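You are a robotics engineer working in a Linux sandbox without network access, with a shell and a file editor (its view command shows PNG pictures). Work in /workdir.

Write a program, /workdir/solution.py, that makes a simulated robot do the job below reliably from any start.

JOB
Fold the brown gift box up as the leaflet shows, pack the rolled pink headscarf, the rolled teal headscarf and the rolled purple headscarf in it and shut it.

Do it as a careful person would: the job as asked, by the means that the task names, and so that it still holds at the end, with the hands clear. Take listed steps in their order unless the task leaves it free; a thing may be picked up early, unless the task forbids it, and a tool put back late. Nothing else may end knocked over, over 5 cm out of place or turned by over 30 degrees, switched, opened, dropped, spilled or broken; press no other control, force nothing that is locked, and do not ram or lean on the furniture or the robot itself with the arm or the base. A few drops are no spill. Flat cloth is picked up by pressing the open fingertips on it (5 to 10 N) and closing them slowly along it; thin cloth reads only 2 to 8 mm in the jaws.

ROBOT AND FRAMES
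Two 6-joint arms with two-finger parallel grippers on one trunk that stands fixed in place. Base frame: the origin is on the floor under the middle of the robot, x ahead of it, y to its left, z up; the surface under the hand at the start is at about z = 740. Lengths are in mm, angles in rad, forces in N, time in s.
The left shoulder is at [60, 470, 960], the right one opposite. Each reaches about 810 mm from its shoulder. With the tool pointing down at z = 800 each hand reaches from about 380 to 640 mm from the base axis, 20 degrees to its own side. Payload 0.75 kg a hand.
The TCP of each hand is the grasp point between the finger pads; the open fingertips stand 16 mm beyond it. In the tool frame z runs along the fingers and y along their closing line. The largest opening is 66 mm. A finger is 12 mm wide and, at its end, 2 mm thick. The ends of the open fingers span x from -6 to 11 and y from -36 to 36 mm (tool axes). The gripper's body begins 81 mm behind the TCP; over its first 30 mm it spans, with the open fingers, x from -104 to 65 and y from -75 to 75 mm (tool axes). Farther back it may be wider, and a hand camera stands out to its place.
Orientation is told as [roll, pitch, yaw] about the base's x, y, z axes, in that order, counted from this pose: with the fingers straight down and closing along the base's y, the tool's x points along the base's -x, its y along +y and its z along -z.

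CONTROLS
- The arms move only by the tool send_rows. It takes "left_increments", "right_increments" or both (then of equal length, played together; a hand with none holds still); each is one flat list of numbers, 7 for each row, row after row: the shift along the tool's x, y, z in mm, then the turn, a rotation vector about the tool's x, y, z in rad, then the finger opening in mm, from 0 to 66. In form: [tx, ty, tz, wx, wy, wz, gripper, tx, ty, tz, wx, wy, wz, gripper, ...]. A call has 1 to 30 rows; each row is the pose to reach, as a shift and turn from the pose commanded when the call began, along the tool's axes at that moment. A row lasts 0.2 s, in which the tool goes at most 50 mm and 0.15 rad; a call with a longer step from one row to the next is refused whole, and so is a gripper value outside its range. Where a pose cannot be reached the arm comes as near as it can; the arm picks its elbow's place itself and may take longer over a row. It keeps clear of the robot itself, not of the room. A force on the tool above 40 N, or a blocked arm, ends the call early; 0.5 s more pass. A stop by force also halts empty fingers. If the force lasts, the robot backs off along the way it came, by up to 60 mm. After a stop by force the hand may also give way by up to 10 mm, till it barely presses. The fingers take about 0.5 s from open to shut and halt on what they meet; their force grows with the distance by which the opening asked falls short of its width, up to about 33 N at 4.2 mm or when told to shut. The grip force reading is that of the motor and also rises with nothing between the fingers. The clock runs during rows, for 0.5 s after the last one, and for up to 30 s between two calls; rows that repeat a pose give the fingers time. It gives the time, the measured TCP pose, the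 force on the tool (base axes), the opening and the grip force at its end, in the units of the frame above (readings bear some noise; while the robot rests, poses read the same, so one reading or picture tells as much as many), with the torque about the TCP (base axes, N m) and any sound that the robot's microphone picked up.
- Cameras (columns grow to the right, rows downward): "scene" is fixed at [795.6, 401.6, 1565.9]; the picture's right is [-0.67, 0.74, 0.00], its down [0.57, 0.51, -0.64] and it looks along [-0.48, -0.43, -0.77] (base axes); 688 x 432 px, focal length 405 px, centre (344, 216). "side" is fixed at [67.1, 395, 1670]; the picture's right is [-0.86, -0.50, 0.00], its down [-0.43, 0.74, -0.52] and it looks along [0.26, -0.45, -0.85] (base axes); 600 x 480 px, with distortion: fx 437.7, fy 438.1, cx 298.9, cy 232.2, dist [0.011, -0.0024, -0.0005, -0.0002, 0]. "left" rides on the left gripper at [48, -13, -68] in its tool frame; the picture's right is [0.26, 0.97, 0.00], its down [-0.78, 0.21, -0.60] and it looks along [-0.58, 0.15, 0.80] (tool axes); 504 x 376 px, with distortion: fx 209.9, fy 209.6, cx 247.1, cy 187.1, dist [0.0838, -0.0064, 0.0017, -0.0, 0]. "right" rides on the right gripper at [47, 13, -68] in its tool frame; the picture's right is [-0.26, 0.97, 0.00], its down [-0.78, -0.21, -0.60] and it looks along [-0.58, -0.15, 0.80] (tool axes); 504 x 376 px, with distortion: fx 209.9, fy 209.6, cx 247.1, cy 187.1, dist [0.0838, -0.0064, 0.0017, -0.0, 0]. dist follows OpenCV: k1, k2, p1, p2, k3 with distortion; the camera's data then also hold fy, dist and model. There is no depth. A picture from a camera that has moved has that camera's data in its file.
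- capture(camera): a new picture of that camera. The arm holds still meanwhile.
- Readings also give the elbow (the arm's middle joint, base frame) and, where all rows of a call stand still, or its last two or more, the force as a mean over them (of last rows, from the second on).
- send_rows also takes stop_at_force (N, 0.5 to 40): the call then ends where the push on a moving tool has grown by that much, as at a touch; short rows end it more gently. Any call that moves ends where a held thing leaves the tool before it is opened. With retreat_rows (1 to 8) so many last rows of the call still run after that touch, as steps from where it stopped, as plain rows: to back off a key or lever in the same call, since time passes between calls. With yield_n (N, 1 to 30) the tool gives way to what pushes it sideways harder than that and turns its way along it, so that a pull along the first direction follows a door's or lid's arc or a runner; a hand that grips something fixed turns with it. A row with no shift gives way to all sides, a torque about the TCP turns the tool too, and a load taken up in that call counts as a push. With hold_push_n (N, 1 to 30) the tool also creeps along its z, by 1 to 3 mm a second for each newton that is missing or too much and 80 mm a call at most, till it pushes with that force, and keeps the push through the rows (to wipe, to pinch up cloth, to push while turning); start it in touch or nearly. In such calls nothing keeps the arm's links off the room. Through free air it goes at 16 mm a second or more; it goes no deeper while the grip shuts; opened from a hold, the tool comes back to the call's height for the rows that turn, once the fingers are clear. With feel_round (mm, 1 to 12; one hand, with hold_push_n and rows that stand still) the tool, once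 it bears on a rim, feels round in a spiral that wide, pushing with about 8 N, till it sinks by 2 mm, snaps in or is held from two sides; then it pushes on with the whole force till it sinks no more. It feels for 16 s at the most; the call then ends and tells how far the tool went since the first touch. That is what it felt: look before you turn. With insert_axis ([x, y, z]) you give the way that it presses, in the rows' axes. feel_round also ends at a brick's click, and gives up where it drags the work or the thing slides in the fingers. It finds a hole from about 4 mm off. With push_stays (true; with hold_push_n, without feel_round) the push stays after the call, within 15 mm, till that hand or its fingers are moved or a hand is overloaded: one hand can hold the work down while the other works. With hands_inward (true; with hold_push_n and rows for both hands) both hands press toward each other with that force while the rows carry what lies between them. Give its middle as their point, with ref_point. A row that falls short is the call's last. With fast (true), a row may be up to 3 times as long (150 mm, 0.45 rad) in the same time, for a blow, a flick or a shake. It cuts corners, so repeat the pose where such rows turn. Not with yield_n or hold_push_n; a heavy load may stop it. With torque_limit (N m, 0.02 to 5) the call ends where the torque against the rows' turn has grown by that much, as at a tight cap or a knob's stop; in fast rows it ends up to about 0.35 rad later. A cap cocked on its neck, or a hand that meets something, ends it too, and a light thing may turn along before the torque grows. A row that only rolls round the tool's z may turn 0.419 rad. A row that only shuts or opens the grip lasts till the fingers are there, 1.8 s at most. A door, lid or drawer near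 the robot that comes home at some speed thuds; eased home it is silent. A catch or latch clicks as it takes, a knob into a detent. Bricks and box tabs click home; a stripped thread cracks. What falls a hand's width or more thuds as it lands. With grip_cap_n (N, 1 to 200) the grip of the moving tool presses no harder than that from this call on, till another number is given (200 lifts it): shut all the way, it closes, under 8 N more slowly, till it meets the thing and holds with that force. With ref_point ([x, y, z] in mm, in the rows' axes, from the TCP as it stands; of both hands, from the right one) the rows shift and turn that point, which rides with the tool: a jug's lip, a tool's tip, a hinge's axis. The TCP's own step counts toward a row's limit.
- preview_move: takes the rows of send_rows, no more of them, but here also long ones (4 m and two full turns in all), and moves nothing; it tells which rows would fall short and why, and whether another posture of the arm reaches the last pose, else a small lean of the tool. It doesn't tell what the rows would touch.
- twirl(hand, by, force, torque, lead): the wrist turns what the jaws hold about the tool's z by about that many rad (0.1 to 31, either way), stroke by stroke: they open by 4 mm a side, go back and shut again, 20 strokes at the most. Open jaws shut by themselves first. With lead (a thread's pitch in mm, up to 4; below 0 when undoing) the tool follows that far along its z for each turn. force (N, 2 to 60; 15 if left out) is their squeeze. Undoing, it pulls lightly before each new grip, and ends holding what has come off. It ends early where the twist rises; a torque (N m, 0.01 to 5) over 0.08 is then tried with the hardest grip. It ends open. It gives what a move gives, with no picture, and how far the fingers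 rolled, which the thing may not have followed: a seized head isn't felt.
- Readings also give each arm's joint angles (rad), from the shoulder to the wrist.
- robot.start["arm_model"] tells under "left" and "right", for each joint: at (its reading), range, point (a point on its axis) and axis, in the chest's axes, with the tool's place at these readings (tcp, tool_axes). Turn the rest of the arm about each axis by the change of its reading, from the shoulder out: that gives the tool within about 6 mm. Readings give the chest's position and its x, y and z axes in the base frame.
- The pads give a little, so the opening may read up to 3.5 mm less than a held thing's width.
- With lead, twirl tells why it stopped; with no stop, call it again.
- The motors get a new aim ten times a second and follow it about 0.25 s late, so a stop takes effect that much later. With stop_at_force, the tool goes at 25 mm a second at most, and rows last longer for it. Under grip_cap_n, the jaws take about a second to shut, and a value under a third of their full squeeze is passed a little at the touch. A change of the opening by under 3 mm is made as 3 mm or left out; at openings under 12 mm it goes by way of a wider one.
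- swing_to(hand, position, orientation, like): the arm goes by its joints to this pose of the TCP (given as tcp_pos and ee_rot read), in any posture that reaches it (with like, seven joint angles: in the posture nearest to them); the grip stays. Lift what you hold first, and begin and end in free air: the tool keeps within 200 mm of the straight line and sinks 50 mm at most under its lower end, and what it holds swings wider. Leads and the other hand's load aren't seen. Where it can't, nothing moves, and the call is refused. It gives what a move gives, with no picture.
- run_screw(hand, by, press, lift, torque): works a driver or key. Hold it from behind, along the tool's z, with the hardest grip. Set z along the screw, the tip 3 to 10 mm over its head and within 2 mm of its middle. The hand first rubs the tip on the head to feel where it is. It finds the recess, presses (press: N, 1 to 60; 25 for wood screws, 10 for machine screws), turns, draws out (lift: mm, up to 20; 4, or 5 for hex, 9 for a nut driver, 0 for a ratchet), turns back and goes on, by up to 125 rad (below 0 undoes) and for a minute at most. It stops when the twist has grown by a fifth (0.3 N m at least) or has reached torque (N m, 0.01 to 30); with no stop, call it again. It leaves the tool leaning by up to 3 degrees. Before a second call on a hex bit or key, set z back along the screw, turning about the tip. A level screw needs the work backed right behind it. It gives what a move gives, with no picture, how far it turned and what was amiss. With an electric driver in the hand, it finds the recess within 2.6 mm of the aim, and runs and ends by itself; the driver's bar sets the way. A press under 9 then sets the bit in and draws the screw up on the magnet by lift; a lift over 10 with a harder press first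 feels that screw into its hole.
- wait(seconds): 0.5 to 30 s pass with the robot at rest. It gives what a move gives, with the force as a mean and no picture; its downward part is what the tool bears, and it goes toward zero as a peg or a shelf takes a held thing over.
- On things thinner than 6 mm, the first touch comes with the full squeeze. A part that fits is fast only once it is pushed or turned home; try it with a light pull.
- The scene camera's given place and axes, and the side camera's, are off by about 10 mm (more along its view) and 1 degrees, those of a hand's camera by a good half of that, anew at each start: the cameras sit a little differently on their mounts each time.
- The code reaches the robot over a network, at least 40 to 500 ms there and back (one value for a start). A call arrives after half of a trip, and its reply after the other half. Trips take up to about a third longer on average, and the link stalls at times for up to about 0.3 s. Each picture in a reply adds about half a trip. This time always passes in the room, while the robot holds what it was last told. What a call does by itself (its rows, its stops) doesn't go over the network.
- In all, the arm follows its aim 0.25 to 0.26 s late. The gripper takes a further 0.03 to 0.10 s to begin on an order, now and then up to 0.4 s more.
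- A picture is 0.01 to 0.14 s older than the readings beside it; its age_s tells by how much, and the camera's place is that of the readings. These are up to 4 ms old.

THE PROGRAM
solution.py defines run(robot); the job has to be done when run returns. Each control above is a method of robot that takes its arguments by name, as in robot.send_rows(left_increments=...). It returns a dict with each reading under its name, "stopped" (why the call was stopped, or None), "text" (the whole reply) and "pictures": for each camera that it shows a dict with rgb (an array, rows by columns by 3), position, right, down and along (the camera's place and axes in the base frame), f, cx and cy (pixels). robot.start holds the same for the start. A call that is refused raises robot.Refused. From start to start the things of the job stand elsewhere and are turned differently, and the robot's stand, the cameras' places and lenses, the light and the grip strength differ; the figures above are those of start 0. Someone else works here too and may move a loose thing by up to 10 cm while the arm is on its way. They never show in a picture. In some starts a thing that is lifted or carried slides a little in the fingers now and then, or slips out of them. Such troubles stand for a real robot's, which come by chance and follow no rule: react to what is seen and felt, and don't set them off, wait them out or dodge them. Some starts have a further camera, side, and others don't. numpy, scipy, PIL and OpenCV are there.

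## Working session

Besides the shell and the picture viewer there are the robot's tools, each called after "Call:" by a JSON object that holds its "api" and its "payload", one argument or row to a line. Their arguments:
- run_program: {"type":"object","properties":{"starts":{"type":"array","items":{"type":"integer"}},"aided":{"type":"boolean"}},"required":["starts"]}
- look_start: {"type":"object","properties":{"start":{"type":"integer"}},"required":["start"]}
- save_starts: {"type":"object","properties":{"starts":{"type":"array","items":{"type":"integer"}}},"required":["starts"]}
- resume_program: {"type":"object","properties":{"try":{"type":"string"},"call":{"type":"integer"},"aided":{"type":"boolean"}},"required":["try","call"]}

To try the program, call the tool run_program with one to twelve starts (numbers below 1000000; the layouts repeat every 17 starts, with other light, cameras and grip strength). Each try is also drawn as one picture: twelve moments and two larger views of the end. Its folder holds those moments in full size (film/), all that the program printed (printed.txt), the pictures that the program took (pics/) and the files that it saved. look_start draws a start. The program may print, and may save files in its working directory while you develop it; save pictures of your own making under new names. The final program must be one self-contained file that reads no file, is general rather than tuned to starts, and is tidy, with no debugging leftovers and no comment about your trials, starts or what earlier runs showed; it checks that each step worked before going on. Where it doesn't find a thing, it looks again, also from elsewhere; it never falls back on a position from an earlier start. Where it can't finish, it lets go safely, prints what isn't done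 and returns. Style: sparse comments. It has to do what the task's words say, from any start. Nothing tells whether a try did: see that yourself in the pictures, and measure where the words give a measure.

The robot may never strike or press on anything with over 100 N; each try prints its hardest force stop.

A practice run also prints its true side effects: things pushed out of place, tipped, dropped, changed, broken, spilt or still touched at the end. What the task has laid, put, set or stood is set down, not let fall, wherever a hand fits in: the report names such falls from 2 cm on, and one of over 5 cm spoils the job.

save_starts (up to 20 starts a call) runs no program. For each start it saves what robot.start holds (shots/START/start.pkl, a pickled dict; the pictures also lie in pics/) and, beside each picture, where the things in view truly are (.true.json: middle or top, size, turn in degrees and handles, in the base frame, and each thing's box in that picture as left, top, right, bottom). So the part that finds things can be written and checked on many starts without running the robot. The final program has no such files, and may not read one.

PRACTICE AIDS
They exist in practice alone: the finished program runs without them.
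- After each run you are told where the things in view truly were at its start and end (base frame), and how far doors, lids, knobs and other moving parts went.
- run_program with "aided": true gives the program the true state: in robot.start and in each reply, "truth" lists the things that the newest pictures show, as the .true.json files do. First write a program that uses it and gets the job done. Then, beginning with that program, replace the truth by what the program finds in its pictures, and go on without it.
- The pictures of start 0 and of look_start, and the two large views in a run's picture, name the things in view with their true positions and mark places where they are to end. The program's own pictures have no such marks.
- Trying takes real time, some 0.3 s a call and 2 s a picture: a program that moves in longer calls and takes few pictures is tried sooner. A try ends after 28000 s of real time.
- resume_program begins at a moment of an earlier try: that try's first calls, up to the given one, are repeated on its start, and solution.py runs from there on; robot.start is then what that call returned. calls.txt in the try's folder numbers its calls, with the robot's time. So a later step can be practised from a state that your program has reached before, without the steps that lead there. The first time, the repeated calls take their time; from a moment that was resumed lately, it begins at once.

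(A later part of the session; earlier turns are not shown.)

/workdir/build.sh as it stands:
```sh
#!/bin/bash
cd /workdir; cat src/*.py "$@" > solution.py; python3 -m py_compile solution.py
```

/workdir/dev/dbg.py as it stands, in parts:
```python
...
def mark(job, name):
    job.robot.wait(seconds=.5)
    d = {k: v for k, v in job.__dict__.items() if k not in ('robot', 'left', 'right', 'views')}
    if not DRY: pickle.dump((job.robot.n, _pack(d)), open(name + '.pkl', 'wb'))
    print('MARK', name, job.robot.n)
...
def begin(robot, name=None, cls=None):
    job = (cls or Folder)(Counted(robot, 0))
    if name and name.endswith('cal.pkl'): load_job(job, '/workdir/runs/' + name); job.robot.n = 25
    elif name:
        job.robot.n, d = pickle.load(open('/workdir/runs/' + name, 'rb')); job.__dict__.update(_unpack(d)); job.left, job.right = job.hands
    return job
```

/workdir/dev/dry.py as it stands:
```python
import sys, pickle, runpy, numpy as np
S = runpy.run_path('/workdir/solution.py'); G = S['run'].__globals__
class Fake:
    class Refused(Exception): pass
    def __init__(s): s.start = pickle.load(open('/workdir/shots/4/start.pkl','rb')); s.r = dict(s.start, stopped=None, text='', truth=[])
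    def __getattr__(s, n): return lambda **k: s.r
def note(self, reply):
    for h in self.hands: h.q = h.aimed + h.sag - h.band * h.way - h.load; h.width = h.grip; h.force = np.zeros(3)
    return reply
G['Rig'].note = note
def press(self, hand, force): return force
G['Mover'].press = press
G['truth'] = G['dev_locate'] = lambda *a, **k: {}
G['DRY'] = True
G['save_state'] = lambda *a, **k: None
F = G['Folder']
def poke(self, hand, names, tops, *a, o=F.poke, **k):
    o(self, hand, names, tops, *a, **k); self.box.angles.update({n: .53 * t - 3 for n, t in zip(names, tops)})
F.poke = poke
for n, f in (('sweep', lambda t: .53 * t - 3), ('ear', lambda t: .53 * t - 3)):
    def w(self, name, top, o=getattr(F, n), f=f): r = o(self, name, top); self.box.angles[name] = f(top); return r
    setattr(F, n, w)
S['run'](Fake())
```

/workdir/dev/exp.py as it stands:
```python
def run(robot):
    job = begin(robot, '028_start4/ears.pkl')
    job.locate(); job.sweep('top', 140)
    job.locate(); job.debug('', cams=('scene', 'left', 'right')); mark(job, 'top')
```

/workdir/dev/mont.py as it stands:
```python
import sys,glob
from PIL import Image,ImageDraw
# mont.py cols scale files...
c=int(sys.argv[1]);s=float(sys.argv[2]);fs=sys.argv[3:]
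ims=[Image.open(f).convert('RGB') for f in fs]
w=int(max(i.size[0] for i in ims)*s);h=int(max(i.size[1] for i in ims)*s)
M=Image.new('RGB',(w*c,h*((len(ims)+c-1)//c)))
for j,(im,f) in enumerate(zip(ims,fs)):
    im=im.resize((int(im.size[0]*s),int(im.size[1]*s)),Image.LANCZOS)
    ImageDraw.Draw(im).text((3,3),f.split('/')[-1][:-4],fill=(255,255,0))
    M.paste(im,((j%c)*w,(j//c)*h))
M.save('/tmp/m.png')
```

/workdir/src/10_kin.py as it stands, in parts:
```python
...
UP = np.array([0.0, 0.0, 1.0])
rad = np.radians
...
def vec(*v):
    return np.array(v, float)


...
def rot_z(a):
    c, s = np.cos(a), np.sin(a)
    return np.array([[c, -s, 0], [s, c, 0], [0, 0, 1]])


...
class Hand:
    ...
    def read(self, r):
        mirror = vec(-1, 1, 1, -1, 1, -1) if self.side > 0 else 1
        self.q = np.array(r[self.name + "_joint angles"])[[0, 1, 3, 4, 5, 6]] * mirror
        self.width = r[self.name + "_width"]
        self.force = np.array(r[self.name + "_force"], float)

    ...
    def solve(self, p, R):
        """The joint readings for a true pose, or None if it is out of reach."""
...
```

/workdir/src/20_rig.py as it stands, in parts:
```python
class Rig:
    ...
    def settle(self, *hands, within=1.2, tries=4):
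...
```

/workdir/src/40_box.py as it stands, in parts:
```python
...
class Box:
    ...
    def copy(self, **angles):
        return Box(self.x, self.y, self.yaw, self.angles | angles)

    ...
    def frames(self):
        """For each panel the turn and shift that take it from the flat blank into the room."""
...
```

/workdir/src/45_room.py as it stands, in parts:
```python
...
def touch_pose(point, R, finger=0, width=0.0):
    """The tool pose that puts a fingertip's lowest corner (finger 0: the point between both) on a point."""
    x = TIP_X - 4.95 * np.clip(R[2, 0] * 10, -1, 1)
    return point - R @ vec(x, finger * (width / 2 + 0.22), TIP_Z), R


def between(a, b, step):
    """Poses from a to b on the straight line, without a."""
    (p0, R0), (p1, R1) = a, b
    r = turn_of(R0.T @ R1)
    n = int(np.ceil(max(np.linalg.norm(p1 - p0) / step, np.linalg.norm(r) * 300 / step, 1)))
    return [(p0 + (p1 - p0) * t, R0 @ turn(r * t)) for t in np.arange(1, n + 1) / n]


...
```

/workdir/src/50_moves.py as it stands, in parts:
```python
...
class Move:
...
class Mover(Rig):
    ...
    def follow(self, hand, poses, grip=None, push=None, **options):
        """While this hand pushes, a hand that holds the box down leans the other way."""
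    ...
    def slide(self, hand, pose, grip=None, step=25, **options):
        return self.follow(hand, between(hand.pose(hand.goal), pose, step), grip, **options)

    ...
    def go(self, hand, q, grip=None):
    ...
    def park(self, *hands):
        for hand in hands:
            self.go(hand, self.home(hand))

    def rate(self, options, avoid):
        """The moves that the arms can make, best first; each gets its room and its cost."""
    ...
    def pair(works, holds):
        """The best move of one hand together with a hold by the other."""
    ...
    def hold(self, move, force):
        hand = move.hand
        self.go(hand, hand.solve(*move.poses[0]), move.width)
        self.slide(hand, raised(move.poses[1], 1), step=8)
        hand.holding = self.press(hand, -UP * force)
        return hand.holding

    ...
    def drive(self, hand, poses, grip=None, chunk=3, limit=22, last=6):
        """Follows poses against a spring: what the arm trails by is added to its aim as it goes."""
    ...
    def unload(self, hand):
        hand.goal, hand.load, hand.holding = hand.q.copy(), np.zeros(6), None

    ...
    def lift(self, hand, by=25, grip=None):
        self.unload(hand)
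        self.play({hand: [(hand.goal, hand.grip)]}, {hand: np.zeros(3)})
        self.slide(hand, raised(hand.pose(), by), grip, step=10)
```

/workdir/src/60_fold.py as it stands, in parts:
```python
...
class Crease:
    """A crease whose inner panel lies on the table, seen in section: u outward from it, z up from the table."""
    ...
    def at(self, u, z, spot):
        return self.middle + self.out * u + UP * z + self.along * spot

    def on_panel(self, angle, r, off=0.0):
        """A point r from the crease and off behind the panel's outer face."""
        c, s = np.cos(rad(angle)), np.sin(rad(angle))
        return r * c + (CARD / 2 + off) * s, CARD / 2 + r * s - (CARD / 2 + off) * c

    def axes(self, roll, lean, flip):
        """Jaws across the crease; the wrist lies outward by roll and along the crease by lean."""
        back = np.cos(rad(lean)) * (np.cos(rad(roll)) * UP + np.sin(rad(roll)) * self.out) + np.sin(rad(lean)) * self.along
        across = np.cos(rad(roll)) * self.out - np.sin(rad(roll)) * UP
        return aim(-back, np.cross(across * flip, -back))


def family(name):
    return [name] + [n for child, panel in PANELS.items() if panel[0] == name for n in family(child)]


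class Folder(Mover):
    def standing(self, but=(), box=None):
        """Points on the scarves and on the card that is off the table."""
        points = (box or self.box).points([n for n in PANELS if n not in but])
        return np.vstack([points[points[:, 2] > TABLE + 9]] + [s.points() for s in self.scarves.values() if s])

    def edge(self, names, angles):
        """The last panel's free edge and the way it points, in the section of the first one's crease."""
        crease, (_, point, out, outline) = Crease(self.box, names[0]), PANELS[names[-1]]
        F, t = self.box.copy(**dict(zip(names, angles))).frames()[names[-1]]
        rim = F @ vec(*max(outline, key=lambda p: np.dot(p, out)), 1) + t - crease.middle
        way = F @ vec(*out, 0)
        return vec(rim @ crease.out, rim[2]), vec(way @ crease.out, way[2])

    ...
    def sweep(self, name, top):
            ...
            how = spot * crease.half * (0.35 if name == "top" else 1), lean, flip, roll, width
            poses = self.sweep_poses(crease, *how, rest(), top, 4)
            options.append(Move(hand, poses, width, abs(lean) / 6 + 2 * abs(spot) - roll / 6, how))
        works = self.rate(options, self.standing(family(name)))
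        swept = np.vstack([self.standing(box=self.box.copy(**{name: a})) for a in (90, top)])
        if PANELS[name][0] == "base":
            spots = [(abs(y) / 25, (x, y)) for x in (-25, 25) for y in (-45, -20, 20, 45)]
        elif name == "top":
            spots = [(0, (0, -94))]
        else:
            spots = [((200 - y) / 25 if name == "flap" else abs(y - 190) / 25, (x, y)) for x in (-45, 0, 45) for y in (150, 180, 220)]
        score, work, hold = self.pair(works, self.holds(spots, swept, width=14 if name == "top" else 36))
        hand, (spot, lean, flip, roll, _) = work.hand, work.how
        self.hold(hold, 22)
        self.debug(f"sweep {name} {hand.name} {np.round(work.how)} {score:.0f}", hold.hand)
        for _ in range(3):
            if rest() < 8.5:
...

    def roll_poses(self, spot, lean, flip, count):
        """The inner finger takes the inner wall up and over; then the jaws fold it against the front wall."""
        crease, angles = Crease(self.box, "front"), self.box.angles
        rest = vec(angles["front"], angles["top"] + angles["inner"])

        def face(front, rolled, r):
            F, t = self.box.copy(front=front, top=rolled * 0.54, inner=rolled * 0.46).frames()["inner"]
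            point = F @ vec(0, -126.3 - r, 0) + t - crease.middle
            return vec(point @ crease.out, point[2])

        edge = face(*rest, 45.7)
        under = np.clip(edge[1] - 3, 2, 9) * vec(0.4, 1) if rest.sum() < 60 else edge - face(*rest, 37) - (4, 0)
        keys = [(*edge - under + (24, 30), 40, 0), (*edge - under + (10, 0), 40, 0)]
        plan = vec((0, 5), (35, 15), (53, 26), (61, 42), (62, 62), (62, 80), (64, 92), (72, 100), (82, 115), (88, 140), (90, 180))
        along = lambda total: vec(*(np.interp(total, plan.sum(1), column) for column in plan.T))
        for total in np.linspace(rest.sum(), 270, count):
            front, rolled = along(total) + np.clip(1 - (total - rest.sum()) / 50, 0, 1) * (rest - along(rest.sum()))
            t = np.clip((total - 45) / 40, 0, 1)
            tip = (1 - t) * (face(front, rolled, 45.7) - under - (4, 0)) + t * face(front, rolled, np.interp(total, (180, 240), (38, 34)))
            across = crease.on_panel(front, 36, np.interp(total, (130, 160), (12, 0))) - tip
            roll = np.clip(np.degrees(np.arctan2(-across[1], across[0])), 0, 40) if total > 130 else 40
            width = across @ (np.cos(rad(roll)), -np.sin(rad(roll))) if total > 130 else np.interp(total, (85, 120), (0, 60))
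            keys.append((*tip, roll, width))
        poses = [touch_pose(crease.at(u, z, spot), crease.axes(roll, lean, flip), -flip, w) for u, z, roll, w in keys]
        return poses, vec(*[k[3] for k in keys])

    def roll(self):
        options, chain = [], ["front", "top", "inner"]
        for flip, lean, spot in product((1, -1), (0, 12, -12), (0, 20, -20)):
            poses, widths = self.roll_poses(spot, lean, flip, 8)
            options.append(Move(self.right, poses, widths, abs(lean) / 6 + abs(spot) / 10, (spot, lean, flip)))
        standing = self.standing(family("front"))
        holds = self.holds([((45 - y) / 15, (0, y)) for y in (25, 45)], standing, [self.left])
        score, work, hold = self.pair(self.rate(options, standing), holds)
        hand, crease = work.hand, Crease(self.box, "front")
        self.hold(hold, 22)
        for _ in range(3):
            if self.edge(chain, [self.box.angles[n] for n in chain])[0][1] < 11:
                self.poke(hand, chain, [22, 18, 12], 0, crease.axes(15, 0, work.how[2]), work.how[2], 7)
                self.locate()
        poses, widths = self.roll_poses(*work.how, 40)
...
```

```bash
cd /workdir; sed -i "s/spots = \[(0, (0, -94))\]/spots = [(abs(x) \/ 15, (x, -92)) for x in (-15, 0, 15)]/" src/60_fold.py; sed -i "s/'top', 140/'top', 130/" dev/exp.py; ./build.sh dev/dbg.py dev/exp.py; python3 dev/dry.py 2>&1 | head -12
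```

```text
sweep top right [ 0.  0. -1. 20. 26.] -2 w14.0 F[0. 0. 0.] None None  {}
poked tips [-10.3  44.1  14.4  34.9] w26.0 F[0. 0. 0.] None None  {}
top tips [-46.4  52.  -26.2  35. ] w26.0 F[0. 0. 0.] None None  {}
 None None  {}
MARK top 333
```

Call:
{"api": "resume_program", "payload": {
  "try": "028_start4",
  "call": 306,
  "aided": true
}}

```text
start 4: the program ran to its end; ended at 474 s after 68 calls; force stops 0; side effects: none; picture: runs/029_start4/film.png
truly, at the start (base frame, mm): brown gift box middle [401.0, -42.0, 741.0], turned 0.0 degrees; rolled pink headscarf middle [529.0, 325.0, 752.0], turned 117.0 degrees; brown gift box inside top [401.0, -40.0, 743.0], turned 0.0 degrees; rolled teal headscarf middle [333.0, -296.0, 752.0], turned -114.0 degrees; rolled purple headscarf middle [509.0, -291.0, 752.0], turned -111.0 degrees; brown gift box left back ear middle [280.0, 53.0, 741.0], turned to 0.0 degrees (shut 90.0, open 0.0); brown gift box left lid wing middle [290.0, 147.0, 741.0], turned to 0.0 degrees (shut 90.0, open 0.0); brown gift box inner wall middle [401.0, -192.0, 741.0], turned to -0.0 degrees (shut 90.0, open 0.0); brown gift box wall top middle [401.0, -165.0, 741.0], turned to -0.0 degrees (shut 90.0, open 0.0); brown gift box left side middle [280.0, -42.0, 741.0], turned to 0.0 degrees (shut 90.0, open 0.0); brown gift box front wall middle [401.0, -137.0, 741.0], turned to -0.0 degrees (shut 90.0, open 0.0); brown gift box back wall middle [401.0, 54.0, 741.0], turned to -0.0 degrees (shut 90.0, open 0.0); brown gift box left front ear middle [281.0, -139.0, 741.0], turned to -0.0 degrees (shut 90.0, open 0.0); brown gift box lid middle [400.0, 145.0, 741.0], turned to -0.0 degrees (shut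 90.0, open 0.0); brown gift box lid flap middle [400.0, 231.0, 741.0], turned to 0.0 degrees (shut 90.0, open 0.0); brown gift box right front ear middle [522.0, -139.0, 741.0], turned to -0.0 degrees (shut 90.0, open 0.0)
truly, at the end (base frame, mm): brown gift box middle [380.0, -8.0, 742.0], turned 6.0 degrees; rolled pink headscarf middle [529.0, 325.0, 752.0], turned 117.0 degrees; brown gift box inside top [380.0, -6.0, 743.0], turned 6.0 degrees; rolled teal headscarf middle [333.0, -296.0, 752.0], turned -114.0 degrees; rolled purple headscarf middle [509.0, -291.0, 752.0], turned -111.0 degrees; brown gift box inner wall middle [395.0, -141.0, 768.0], turned to 1.4 degrees (shut 90.0, open 0.0); brown gift box wall top middle [394.0, -128.0, 745.0], turned to 59.7 degrees (shut 90.0, open 0.0); brown gift box front wall middle [391.0, -103.0, 742.0], turned to -0.0 degrees (shut 90.0, open 0.0); brown gift box right front ear middle [462.0, -74.0, 771.0], turned to 76.0 degrees (shut 90.0, open 0.0); brown gift box left front ear middle [314.0, -91.0, 771.0], turned to 75.2 degrees (shut 90.0, open 0.0); brown gift box right side middle [481.0, 4.0, 765.0], turned to 76.6 degrees (shut 90.0, open 0.0); brown gift box left side middle [279.0, -19.0, 765.0], turned to 76.7 degrees (shut 90.0, open 0.0); brown gift box right back ear middle [447.0, 72.0, 771.0], turned to 82.2 degrees (shut 90.0, open 0.0); brown gift box left back ear middle [297.0, 54.0, 771.0], turned to 84.0 degrees (shut 90.0, open 0.0); brown gift box back wall middle [369.0, 87.0, 742.0], turned to 0.0 degrees (shut 90.0, open 0.0); brown gift box lid middle [359.0, 177.0, 741.0], turned to -0.0 degrees (shut 90.0, open 0.0)
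truly, parts that move: brown gift box left back ear turns from 90 (shut) to 0 (open) degrees: 0 at the start, -27.9 to 159.7 on the way, 84 at the end; brown gift box left lid wing turns from 90 (shut) to 0 (open) degrees: 0 at the start, 0 to 0.1 on the way, 0.1 at the end; brown gift box inner wall turns from 90 (shut) to 0 (open) degrees: -0 at the start, -1.1 to 14 on the way, 1.4 at the end; brown gift box wall top turns from 90 (shut) to 0 (open) degrees: -0 at the start, -0 to 106.7 on the way, 59.7 at the end; brown gift box left side turns from 90 (shut) to 0 (open) degrees: 0 at the start, 0 to 147.4 on the way, 76.7 at the end; brown gift box front wall turns from 90 (shut) to 0 (open) degrees: -0 at the start, -0.1 to 0.1 on the way, -0 at the end; brown gift box back wall turns from 90 (shut) to 0 (open) degrees: -0 at the start, -0 to -0 on the way, 0 at the end; brown gift box left front ear turns from 90 (shut) to 0 (open) degrees: -0 at the start, -27.9 to 144.8 on the way, 75.2 at the end
sweep top right [ 0.  0. -1. 20. 26.] -2 w14.0 F[-0.5  2.3 24.4] [386.0, -27.0, 742.0] 6.0  {}
poked tips [-4.6 37.8 20.6 28.8] w26.3 F[-0.6 -3.4 -4.7] [385.0, -23.0, 742.0] 6.0  {}
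poked tips [ 0.8 35.7 26.  26.8] w26.3 F[ 2.2 -4.  -8.2] [382.0, -19.0, 742.0] 7.0  {}
poked tips [ 8.8 41.5 34.9 32.1] w27.4 F[ 3.5 -8.3 -1.8] [381.0, -15.0, 742.0] 7.0  {'top': 29.7, 'inner': 14.0}
  TROUBLE ['stops so far: 1', 'stopped in row 1 (right hand): the arm was blocked (hand on the other arm); the commanded pose is now the measured one']
top tips [-37.   57.1 -16.6  39.8] w26.3 F[ 0.3 -1.   1.6] [381.0, -14.0, 742.0] 7.0  {'inner': 7.9, 'top': 106.6}
 [380.0, -8.0, 742.0] 6.0  {'inner': 1.4, 'top': 59.7}
MARK top 374
```

```bash
cd /workdir; ls runs/029_start4/pics | head -40; sed -n 1,400p runs/029_start4/calls.txt | tail -70 | cut -c1-150 | head -45
```

```text
350_scene.json
350_scene.png
351_right.json
351_right.png
352_left.json
352_left.png
357_left.json
357_left.png
363_right.json
363_right.png
365_scene.json
365_scene.png
366_right.json
366_right.png
367_left.json
367_left.png
376_right.json
376_right.png
378_scene.json
378_scene.png
379_right.json
379_right.png
380_left.json
380_left.png
388_right.json
388_right.png
390_scene.json
390_scene.png
391_right.json
391_right.png
392_left.json
392_left.png
406_right.json
406_right.png
412_scene.json
412_scene.png
413_right.json
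413_right.png
414_left.json
414_left.png
305 404.1 s capture
306 405.2 s wait
307 405.2 s capture
308 405.3 s capture
309 405.4 s capture
310 410.8 s send_rows
311 415.5 s send_rows
312 416.6 s send_rows
313 417.8 s send_rows
314 417.9 s capture
315 421.5 s send_rows
316 422.8 s send_rows
317 424.9 s send_rows
318 427.3 s send_rows
319 427.4 s capture
320 428.5 s send_rows
321 428.6 s capture
322 428.7 s capture
323 428.7 s capture
324 429.9 s send_rows
325 431.1 s send_rows
326 431.9 s send_rows
327 432.7 s send_rows
328 433.5 s send_rows
329 434.2 s send_rows
330 436.4 s send_rows
331 438.8 s send_rows
332 438.8 s capture
333 440.0 s send_rows
334 440.1 s capture
335 440.1 s capture
336 440.2 s capture
337 441.4 s send_rows
338 442.6 s send_rows
339 443.5 s send_rows
340 444.2 s send_rows
341 445.0 s send_rows
342 447.1 s send_rows
343 449.5 s send_rows
344 449.6 s capture
345 450.9 s send_rows
346 450.9 s capture
347 451.0 s capture
348 451.1 s capture
349 452.3 s send_rows
```

```bash
cd /workdir; P=runs/029_start4/pics; python3 dev/mont.py 3 1 $P/357_left.png $P/363_right.png $P/366_right.png $P/376_right.png $P/388_right.png $P/406_right.png
```

```text
(no output)
```

View /tmp/m.png

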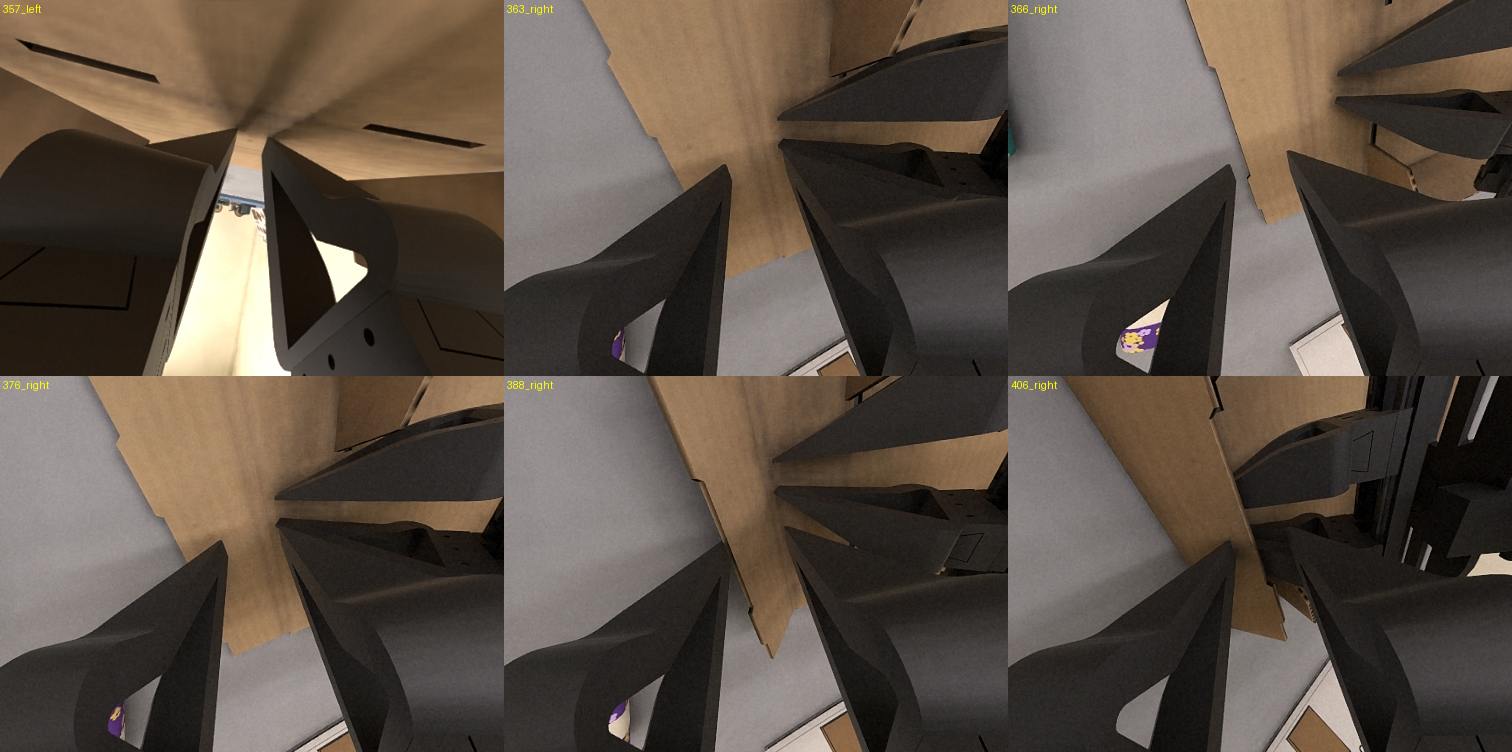

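```bash
cd /workdir
cat > dev/exp.py <<'E'
def run(robot):
    job = begin(robot, '028_start4/ears.pkl')
    job.locate()
    holds = job.holds([(0, (0, 185))], job.standing(), [job.right])
    print(holds[0].room, holds[0].cost)
    hand = job.left
    job.hold(holds[0], 28)
    for roll, lean, shove, down in ((20, 0, 12, 4), (20, 0, 18, 4), (5, 0, 12, 4), (5, 0, 18, 4), (35, 0, 18, 4), (-10, 0, 18, 4), (20, 20, 18, 4), (5, 20, 18, 4)):
        crease = Crease(job.box, 'flap'); width = 30
        for flip in (1, -1):
            R = crease.axes(roll, lean, flip)
            if hand.solve(*touch_pose(crease.at(47, 25, 0), R, flip, width)) is not None and abs(hand.solve(*touch_pose(crease.at(47, 25, 0), R, flip, width))[5]) < 2: break
        if roll < 0: width = 0
        pose = lambda u, z: touch_pose(crease.at(u, z, 0), R, flip, width)
        if roll < 0: pose = lambda u, z: touch_pose(crease.at(u + 2.3, z, 0), R, flip, width)
        force = lambda u, z: crease.out * u + UP * z
        edges = [job.edge(['flap'], [t * 22]) for t in np.linspace(0, 1, 6)]
        rim = edges[0][0][0]
        job.go(hand, hand.solve(*pose(rim + 7, 25)), width)
        job.slide(hand, pose(rim + 6, 4), step=8)
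        job.settle(hand, within=1.5)
        job.follow(hand, [pose(rim + u, 0.3) for u in (6, 6, 6, 3, 0, 0, 0, 0)],
                    push=[force(u, z) for u, z in ((0, -2), (0, -down), (0, -down), (-2, -down), (-4, -down), (-7, -down), (1 - shove, -3), (-shove, -3))])
        job.debug(f'-- {roll} {lean} {shove} {flip} shoved', hand, crease, ('left', 'right'))
        job.follow(hand, [pose(*e) for e, _ in edges], push=[force(*(-shove * d + min(9, 1 + e[1]) * vec(-d[1], d[0]))) for e, d in edges])
        job.debug('lifted', hand, crease, ('left', 'right'))
        job.robot.wait(seconds=3); job.debug('waited', None, None, ('left', 'right'))
        job.unload(hand)
        job.follow(hand, [pose(rim + 6, 22)] * 2 + [pose(rim + 10, 30)], push=np.zeros(3))
        job.follow(hand, [pose(rim - 8, 30), pose(rim - 8, 15), pose(rim - 8, 4), pose(rim - 8, 3), pose(rim - 8, 3)], push=force(0, -6))
        job.lift(hand, 25)
        job.follow(job.right, [job.right.pose(job.right.goal)], push=job.right.holding)
        job.locate()
E
./build.sh dev/dbg.py dev/exp.py; python3 dev/dry.py 2>&1 | tail -5
```

```text
lifted tips [-27.6  39.1   0.4  27.3] w30.0 F[0. 0. 0.] None None  {}
waited None None  {}
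-- 5 20 18 1 shoved tips [-24.6  10.2   5.5   6.2] w30.0 F[0. 0. 0.] None None  {}
lifted tips [-33.5  31.5  -3.4  27. ] w30.0 F[0. 0. 0.] None None  {}
waited None None  {}
```

Call:
{"api": "resume_program", "payload": {
  "try": "028_start4",
  "call": 306,
  "aided": true
}}

```text
start 4: the program ran to its end; ended at 576 s after 181 calls; force stops 0; side effects: scarf box lid is still touched; picture: runs/030_start4/film.png
truly, at the start (base frame, mm): brown gift box middle [401.0, -42.0, 741.0], turned 0.0 degrees; rolled pink headscarf middle [529.0, 325.0, 752.0], turned 117.0 degrees; brown gift box inside top [401.0, -40.0, 743.0], turned 0.0 degrees; rolled teal headscarf middle [333.0, -296.0, 752.0], turned -114.0 degrees; rolled purple headscarf middle [509.0, -291.0, 752.0], turned -111.0 degrees; brown gift box left back ear middle [280.0, 53.0, 741.0], turned to 0.0 degrees (shut 90.0, open 0.0); brown gift box left lid wing middle [290.0, 147.0, 741.0], turned to 0.0 degrees (shut 90.0, open 0.0); brown gift box inner wall middle [401.0, -192.0, 741.0], turned to -0.0 degrees (shut 90.0, open 0.0); brown gift box wall top middle [401.0, -165.0, 741.0], turned to -0.0 degrees (shut 90.0, open 0.0); brown gift box left side middle [280.0, -42.0, 741.0], turned to 0.0 degrees (shut 90.0, open 0.0); brown gift box front wall middle [401.0, -137.0, 741.0], turned to -0.0 degrees (shut 90.0, open 0.0); brown gift box back wall middle [401.0, 54.0, 741.0], turned to -0.0 degrees (shut 90.0, open 0.0); brown gift box left front ear middle [281.0, -139.0, 741.0], turned to -0.0 degrees (shut 90.0, open 0.0); brown gift box lid middle [400.0, 145.0, 741.0], turned to -0.0 degrees (shut 90.0, open 0.0); brown gift box lid flap middle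 [400.0, 231.0, 741.0], turned to 0.0 degrees (shut 90.0, open 0.0); brown gift box right front ear middle [522.0, -139.0, 741.0], turned to -0.0 degrees (shut 90.0, open 0.0)
truly, at the end (base frame, mm): brown gift box middle [387.0, -9.0, 742.0], turned 12.0 degrees; rolled pink headscarf middle [529.0, 325.0, 752.0], turned 117.0 degrees; brown gift box inside top [387.0, -8.0, 743.0], turned 12.0 degrees; rolled teal headscarf middle [333.0, -296.0, 752.0], turned -114.0 degrees; rolled purple headscarf middle [509.0, -291.0, 752.0], turned -111.0 degrees; brown gift box lid middle [348.0, 173.0, 741.0], turned to 0.0 degrees (shut 90.0, open 0.0); brown gift box lid flap middle [333.0, 244.0, 760.0], turned to 69.5 degrees (shut 90.0, open 0.0); brown gift box back wall middle [367.0, 84.0, 741.0], turned to -0.0 degrees (shut 90.0, open 0.0); brown gift box left lid wing middle [240.0, 153.0, 742.0], turned to 0.1 degrees (shut 90.0, open 0.0); brown gift box right lid wing middle [456.0, 199.0, 742.0], turned to 0.2 degrees (shut 90.0, open 0.0); brown gift box left back ear middle [298.0, 44.0, 771.0], turned to 84.1 degrees (shut 90.0, open 0.0); brown gift box right back ear middle [447.0, 77.0, 771.0], turned to 82.3 degrees (shut 90.0, open 0.0); brown gift box left side middle [287.0, -31.0, 765.0], turned to 76.7 degrees (shut 90.0, open 0.0); brown gift box right side middle [487.0, 12.0, 765.0], turned to 76.6 degrees (shut 90.0, open 0.0); brown gift box left front ear middle [330.0, -99.0, 771.0], turned to 75.2 degrees (shut 90.0, open 0.0); brown gift box right front ear middle [476.0, -68.0, 771.0], turned to 76.0 degrees (shut 90.0, open 0.0)
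truly, parts that move: brown gift box left back ear turns from 90 (shut) to 0 (open) degrees: 0 at the start, 0 to 84.1 on the way, 84.1 at the end; brown gift box left lid wing turns from 90 (shut) to 0 (open) degrees: 0 at the start, 0 to 0.1 on the way, 0.1 at the end; brown gift box inner wall turns from 90 (shut) to 0 (open) degrees: -0 at the start, -0 to -0 on the way, -0 at the end; brown gift box wall top turns from 90 (shut) to 0 (open) degrees: -0 at the start, -0 to -0 on the way, -0 at the end; brown gift box left side turns from 90 (shut) to 0 (open) degrees: 0 at the start, 0 to 76.7 on the way, 76.7 at the end; brown gift box front wall turns from 90 (shut) to 0 (open) degrees: -0 at the start, -0 to -0 on the way, 0 at the end; brown gift box back wall turns from 90 (shut) to 0 (open) degrees: -0 at the start, -0.1 to -0 on the way, -0 at the end; brown gift box left front ear turns from 90 (shut) to 0 (open) degrees: -0 at the start, -0 to 75.3 on the way, 75.2 at the end
8.38174376607052 3.6666666666666665
-- 20 0 12 1 shoved tips [10.4 11.6 40.8  0.6] w31.9 F[-3.6 13.8  5.9] [386.0, -26.0, 742.0] 6.0  {}
lifted tips [-15.7  41.7  12.4  30.1] w30.0 F[ 0.   0.5 -1.7] [386.0, -26.0, 742.0] 6.0  {}
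waited [386.0, -26.0, 742.0] 6.0  {}
-- 20 0 18 1 shoved tips [ 7.4 12.4 38.7  1. ] w32.8 F[-4.5 17.5  2.7] [386.0, -27.0, 742.0] 5.0  {}
lifted tips [-21.1  36.8   7.3  25.5] w30.2 F[-0.3  2.8 -4. ] [384.0, -24.0, 742.0] 6.0  {}
waited [384.0, -24.0, 742.0] 6.0  {}
-- 5 0 12 1 shoved tips [ 7.8  2.9 40.3  0.2] w32.2 F[-1.4 12.3 -0.2] [383.0, -23.0, 742.0] 6.0  {}
lifted tips [ 1.1 23.9 34.2 20.5] w32.8 F[-4.9 15.5  1.1] [383.0, -24.0, 742.0] 5.0  {'flap': 30.8}
waited [383.0, -24.0, 742.0] 5.0  {'flap': 32.7}
-- 5 0 18 1 shoved tips [ 5.7  3.5 39.6  0.6] w33.6 F[-0.2 18.   0.6] [383.0, -24.0, 742.0] 5.0  {'flap': 3.3}
lifted tips [-4.5 29.3 29.4 25.7] w33.6 F[-5.3 18.9  8. ] [383.0, -24.0, 742.0] 5.0  {'flap': 59.8}
waited [383.0, -24.0, 742.0] 5.0  {'flap': 69.6}
-- 35 0 18 1 shoved tips [-6.5 20.7 18.4  3. ] w30.2 F[-2.1  1.8  1.4] [383.0, -24.0, 742.0] 5.0  {'flap': 35.5}
lifted tips [-8.5 39.9 16.8 21.5] w30.8 F[ 2.3  1.6 -6.3] [382.0, -22.0, 742.0] 6.0  {'flap': 60.5}
waited [382.0, -22.0, 742.0] 6.0  {'flap': 61.8}
-- -10 0 18 1 shoved tips [47.8  0.7 48.3  0.8] w0.0 F[-5.8 26.2 13.5] [381.0, -23.0, 742.0] 6.0  {'flap': 28.4}
lifted tips [13.2 24.6 13.7 24.6] w0.0 F[ 0.8  4.8 -2.2] [381.0, -23.0, 742.0] 6.0  {'flap': 86.2}
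waited [381.0, -23.0, 742.0] 6.0  {}
-- 20 20 18 1 shoved tips [-2.8 12.9 24.1  2.8] w28.3 F[-0.7 11.8  1.9] [381.0, -23.0, 742.0] 6.0  {'flap': 113.4}
lifted tips [ 1.6 17.7 27.4  8.6] w26.9 F[  1.4  13.  -17.8] [384.0, -19.0, 742.0] 8.0  {'lid': 2.5, 'flap': 109.0}
waited [384.0, -19.0, 742.0] 8.0  {'flap': 110.3}
-- 5 20 18 1 shoved tips [ 6.4  2.3 36.5 -0.1] w29.7 F[-7.2 13.6 11.2] [387.0, -9.0, 742.0] 12.0  {'lid': 0.0, 'flap': 114.5}
lifted tips [-11.2  33.7  18.5  30.4] w29.4 F[ 0.3  2.9 -2.3] [387.0, -9.0, 742.0] 12.0  {'flap': 120.8}
waited [387.0, -9.0, 742.0] 12.0  {'flap': 122.0}
```

```bash
cd /workdir
python3 - <<'E'
s=open('src/60_fold.py').read()
i=s.index('    def roll_poses(')
s=s[:i]+'''    def roll_poses(self, spot, lean, flip, count):
        """The outer finger raises the front wall; then the inner one takes the inner wall over and down against it."""
        crease, rest, bent = Crease(self.box, "front"), self.box.angles["front"], self.box.angles["top"]
        corner = lambda angle: vec(*crease.on_panel(angle, 48))
        under = np.clip(corner(rest)[1] - 2, 0, 6) * vec(1.2, 1)
        keys = [(*corner(rest) - under + (48, 40), 45, 66), (*corner(rest) - under + (8, 0), 45, 66)]
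        for angle in np.linspace(rest, 86, count):
            t = np.clip((angle - 35) / 25, 0, 1)
            keys.append((*(1 - t) * (corner(angle) - under) + t * vec(*crease.on_panel(angle, 41)), 45, 66))
        for rolled in np.linspace(bent, 180, count + count // 2):
            front = np.interp(rolled, (130, 180), (86, 90))
            F, t = self.box.copy(front=front, top=min(rolled, 92), inner=max(rolled - 92, 0)).frames()["inner"]
            point = F @ vec(0, -126.3 - 29, 0) + t - crease.middle
            tip, roll = vec(point @ crease.out, point[2]), np.interp(rolled, (60, 95, 140), (45, 20, 0))
            across, out = vec(np.cos(rad(roll)), -np.sin(rad(roll))), vec(np.sin(rad(front)), -np.cos(rad(front)))
            width = (corner(front) - tip) @ out / (across @ out)
            keys.append((*tip + across * width, roll, width))
        poses = [touch_pose(crease.at(u, z, spot), crease.axes(roll, lean, flip), flip, w) for u, z, roll, w in keys]
        return poses, vec(*[k[3] for k in keys])

    def pry(self, hand, spot, lean, flip):
        """The outer fingertip wedges the front wall up at the creased wall top."""
        crease = Crease(self.box, "front")
        pose = lambda u, z: touch_pose(crease.at(u, z, spot), crease.axes(45, lean, flip), flip, 66)
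        force = lambda u, z: crease.out * u + UP * z
        self.go(hand, hand.solve(*pose(98, 46)), 66)
        self.slide(hand, pose(56, 5), step=10)
        self.settle(hand, within=1.5)
        self.follow(hand, [pose(u, 1.5) for u in (56, 56, 53, 50, 50, 50)], push=[force(u, -2) for u in (0, 0, -2, -5, -9, -10)])
        angles = np.linspace(0, 45, 9)
        arc = [pose(*crease.on_panel(a, 50, -1.5)) for a in angles]
        self.follow(hand, arc, push=[force(*rot_z(rad(a))[:2, :2] @ (-10, min(7, a / 2))) for a in angles])
        self.debug("pried", hand, crease)
        self.unload(hand)
        self.follow(hand, [arc[5], pose(52, 20), pose(60, 20)], push=np.zeros(3))

    def roll(self):
        options = []
        for flip, lean, spot in product((1, -1), (0, 12, -12), (0, 20, -20)):
            poses, widths = self.roll_poses(spot, lean, flip, 4)
            options.append(Move(self.right, poses, widths, abs(lean) / 6 + abs(spot) / 10, (spot, lean, flip)))
        standing = self.standing(family("front"))
        holds = self.holds([((45 - y) / 15, (0, y)) for y in (25, 45)], standing, [self.left])
        score, work, hold = self.pair(self.rate(options, standing), holds)
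        hand = work.hand
        self.hold(hold, 24)
        for _ in range(3):
            if self.box.angles["front"] < 9:
                self.pry(hand, *work.how)
                self.locate()
        crease = Crease(self.box, "front")
        poses, widths = self.roll_poses(*work.how, 12)
        self.slide(hand, poses[1], step=8)
        self.settle(hand, within=1.5)
        self.follow(hand, between(poses[1], poses[2], 5))
        self.debug(f"roll {np.round(work.how)} {score:.0f}", hand, crease)
        self.drive(hand, poses[2:14], last=2)
        self.debug("up", hand, crease, ("scene", "right"))
        for i in range(14, 32, 3):
            self.drive(hand, poses[i:i + 3], widths[i:i + 3], last=0)
            self.debug(str(i + 3), hand, crease, ("scene", "right"))
        self.follow(hand, poses[-1:] * 6, 0)
        self.debug("squeezed " + self.heard, hand, crease, ("scene", "right"))
        self.unload(hand)
        self.follow(hand, [hand.pose()] * 3, 30)
        self.lift(hand, 60)
        self.lift(hold.hand, 25)
'''
open('src/60_fold.py','w').write(s)
E
cat > dev/exp.py <<'E'
def run(robot):
    job = begin(robot, '029_start4/top.pkl')
    job.locate(); job.roll()
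    job.park(job.right, job.left); job.locate(); job.debug('end'); mark(job, 'rolled')
E
./build.sh dev/dbg.py dev/exp.py; python3 dev/dry.py 2>&1 | tail -15
```

```text
pried tips [-37.8  87.5   8.4  39.8] w66.0 F[0. 0. 0.] None None  {}
pried tips [-37.8  87.5   8.4  39.8] w66.0 F[0. 0. 0.] None None  {}
pried tips [-37.8  87.5   8.4  39.8] w66.0 F[0. 0. 0.] None None  {}
roll [ 0  0 -1] 11 tips [ 1. 47. 48. -0.] w66.0 F[0. 0. 0.] None None  {}
up tips [-42.6  89.3   4.4  42.3] w66.0 F[0. 0. 0.] None None  {}
17 tips [-30.1  63.4   4.1  39.3] w41.4 F[0. 0. 0.] None None  {}
20 tips [-32.9  50.7   4.   37.3] w38.8 F[0. 0. 0.] None None  {}
23 tips [-31.3  40.1   3.7  33.6] w35.2 F[0. 0. 0.] None None  {}
26 tips [-26.2  30.5   3.2  29.9] w29.0 F[0. 0. 0.] None None  {}
29 tips [-18.5  23.3   2.1  23.3] w20.2 F[0. 0. 0.] None None  {}
32 tips [-8.7 20.3  1.5 20.3] w9.8 F[0. 0. 0.] None None  {}
squeezed  tips [-3.8 20.3 -3.4 20.3] w0.0 F[0. 0. 0.] None None  {}
end None None  {}
MARK rolled 435
```

Call:
{"api": "resume_program", "payload": {
  "try": "029_start4",
  "call": 374,
  "aided": true
}}

```text
start 4: the program ran to its end; ended at 534 s after 61 calls; force stops 1, the hardest at 41 N; side effects: none; picture: runs/031_start4/film.png
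truly, at the start (base frame, mm): brown gift box middle [401.0, -42.0, 741.0], turned 0.0 degrees; rolled pink headscarf middle [529.0, 325.0, 752.0], turned 117.0 degrees; brown gift box inside top [401.0, -40.0, 743.0], turned 0.0 degrees; rolled teal headscarf middle [333.0, -296.0, 752.0], turned -114.0 degrees; rolled purple headscarf middle [509.0, -291.0, 752.0], turned -111.0 degrees; brown gift box left back ear middle [280.0, 53.0, 741.0], turned to 0.0 degrees (shut 90.0, open 0.0); brown gift box left lid wing middle [290.0, 147.0, 741.0], turned to 0.0 degrees (shut 90.0, open 0.0); brown gift box inner wall middle [401.0, -192.0, 741.0], turned to -0.0 degrees (shut 90.0, open 0.0); brown gift box wall top middle [401.0, -165.0, 741.0], turned to -0.0 degrees (shut 90.0, open 0.0); brown gift box left side middle [280.0, -42.0, 741.0], turned to 0.0 degrees (shut 90.0, open 0.0); brown gift box front wall middle [401.0, -137.0, 741.0], turned to -0.0 degrees (shut 90.0, open 0.0); brown gift box back wall middle [401.0, 54.0, 741.0], turned to -0.0 degrees (shut 90.0, open 0.0); brown gift box left front ear middle [281.0, -139.0, 741.0], turned to -0.0 degrees (shut 90.0, open 0.0); brown gift box lid middle [400.0, 145.0, 741.0], turned to -0.0 degrees (shut 90.0, open 0.0); brown gift box lid flap middle [400.0, 231.0, 741.0], turned to 0.0 degrees (shut 90.0, open 0.0); brown gift box right front ear middle [522.0, -139.0, 741.0], turned to -0.0 degrees (shut 90.0, open 0.0)
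truly, at the end (base frame, mm): brown gift box middle [378.0, 10.0, 742.0], turned 4.0 degrees; rolled pink headscarf middle [529.0, 325.0, 752.0], turned 117.0 degrees; brown gift box inside top [378.0, 12.0, 743.0], turned 4.0 degrees; rolled teal headscarf middle [333.0, -296.0, 752.0], turned -114.0 degrees; rolled purple headscarf middle [509.0, -291.0, 752.0], turned -111.0 degrees; brown gift box lid flap middle [359.0, 282.0, 742.0], turned to 0.0 degrees (shut 90.0, open 0.0); brown gift box left lid wing middle [255.0, 191.0, 742.0], turned to 0.1 degrees (shut 90.0, open 0.0); brown gift box lid middle [365.0, 196.0, 741.0], turned to -0.0 degrees (shut 90.0, open 0.0); brown gift box inner wall middle [385.0, -78.0, 806.0], turned to 5.7 degrees (shut 90.0, open 0.0); brown gift box right lid wing middle [475.0, 207.0, 742.0], turned to 0.1 degrees (shut 90.0, open 0.0); brown gift box wall top middle [385.0, -90.0, 782.0], turned to 60.4 degrees (shut 90.0, open 0.0); brown gift box left front ear middle [313.0, -67.0, 769.0], turned to 81.7 degrees (shut 90.0, open 0.0); brown gift box left back ear middle [301.0, 76.0, 769.0], turned to 83.7 degrees (shut 90.0, open 0.0); brown gift box front wall middle [385.0, -76.0, 760.0], turned to 51.0 degrees (shut 90.0, open 0.0); brown gift box back wall middle [372.0, 106.0, 742.0], turned to -0.0 degrees (shut 90.0, open 0.0); brown gift box right back ear middle [444.0, 87.0, 767.0], turned to 82.5 degrees (shut 90.0, open 0.0)
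truly, parts that move: brown gift box left back ear turns from 90 (shut) to 0 (open) degrees: 0 at the start, 0 to 84.1 on the way, 83.7 at the end; brown gift box left lid wing turns from 90 (shut) to 0 (open) degrees: 0 at the start, 0 to 0.1 on the way, 0.1 at the end; brown gift box inner wall turns from 90 (shut) to 0 (open) degrees: -0 at the start, -1.1 to 15 on the way, 5.7 at the end; brown gift box wall top turns from 90 (shut) to 0 (open) degrees: -0 at the start, -0 to 106.7 on the way, 60.4 at the end; brown gift box left side turns from 90 (shut) to 0 (open) degrees: 0 at the start, 0 to 90.3 on the way, 83 at the end; brown gift box front wall turns from 90 (shut) to 0 (open) degrees: -0 at the start, -0.1 to 92.8 on the way, 51 at the end; brown gift box back wall turns from 90 (shut) to 0 (open) degrees: -0 at the start, -0.1 to -0 on the way, -0 at the end; brown gift box left front ear turns from 90 (shut) to 0 (open) degrees: -0 at the start, -0 to 113.2 on the way, 81.7 at the end
pried tips [-24.1  81.4  22.8  34.2] w66.1 F[ 3.7 -4.4 -4.5] [380.0, -9.0, 741.0] 6.0  {'front': 56.9, 'front ear-': 78.4, 'front ear+': 79.2, 'side-': 75.2}
roll [ 0  0 -1] 11 tips [-10.   60.8  37.   13.7] w66.1 F[-2.2 -2.4  2.2] [379.0, -9.0, 741.0] 6.0  {'front': 25.2, 'front ear+': 76.2, 'front ear-': 75.5}
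up tips [-41.7  88.5   5.5  41.6] w66.1 F[-4.1 -6.8  0.2] [380.0, -9.0, 741.0] 6.0  {'top': 56.2, 'front': 82.1, 'front ear+': 91.6, 'front ear-': 93.0}
17 tips [-35.   74.8  -1.2  49.7] w41.7 F[-1.5 -3.9  3.6] [379.0, -9.0, 741.0] 6.0  {'top': 53.6, 'front': 90.6, 'front ear+': 101.4, 'front ear-': 102.9, 'side-': 77.2, 'side+': 78.7}
20 tips [-39.2  64.2  -3.1  50. ] w38.4 F[-4.6 -6.6 17.1] [379.0, -9.0, 741.0] 6.0  {'inner': 3.7, 'top': 64.4, 'front': 92.8, 'front ear+': 109.5, 'front ear-': 109.5, 'side-': 81.0, 'side+': 81.0}
23 tips [-39.4  57.8  -2.5  50.1] w37.2 F[-6.6 -9.7 25.4] [380.0, -9.0, 741.0] 6.0  {'inner': 11.1, 'top': 68.8, 'front ear+': 111.6, 'front ear-': 111.6, 'side-': 83.5, 'side+': 83.6}
26 tips [-36.9  51.6  -3.2  50.2] w33.3 F[-6.1 -6.8 25.9] [380.0, -9.0, 741.0] 6.0  {'top': 77.1, 'inner': 14.8, 'front': 91.4, 'front ear+': 112.8, 'front ear-': 112.8, 'side-': 88.0, 'side+': 88.0}
29 tips [-31.9  51.   -3.2  50.2] w28.3 F[-10.8 -11.2  35.3] [380.0, -9.0, 741.0] 6.0  {'top': 78.8, 'side-': 89.0, 'side+': 89.0}
  TROUBLE ['stops so far: 2, the hardest at 41 N', 'stopped in row 1 (right hand): the force on the tool passed its limit at 41 N (the readings are from after the stop); the commanded pose is now the me']
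32 tips [-31.7  50.9  -2.2  50.2] w29.1 F[1.2 0.1 3.2] [380.0, -8.0, 741.0] 6.0  {'top': 83.9, 'inner': 9.5, 'front': 90.2, 'front ear+': 92.4, 'front ear-': 95.5}
squeezed  tips [-18.4  50.3 -18.   50.3] w0.0 F[ 2.3  3.9 26.2] [381.0, 0.0, 741.0] 6.0  {'top': 97.1, 'inner': 6.8, 'front ear+': 89.7, 'back ear+': 87.3, 'front ear-': 89.8, 'side-': 90.3, 'side+': 90.2}
end [378.0, 10.0, 742.0] 4.0  {'inner': 5.7, 'top': 60.4, 'front ear-': 81.7, 'front': 51.0, 'back ear+': 82.5}
MARK rolled 435
```

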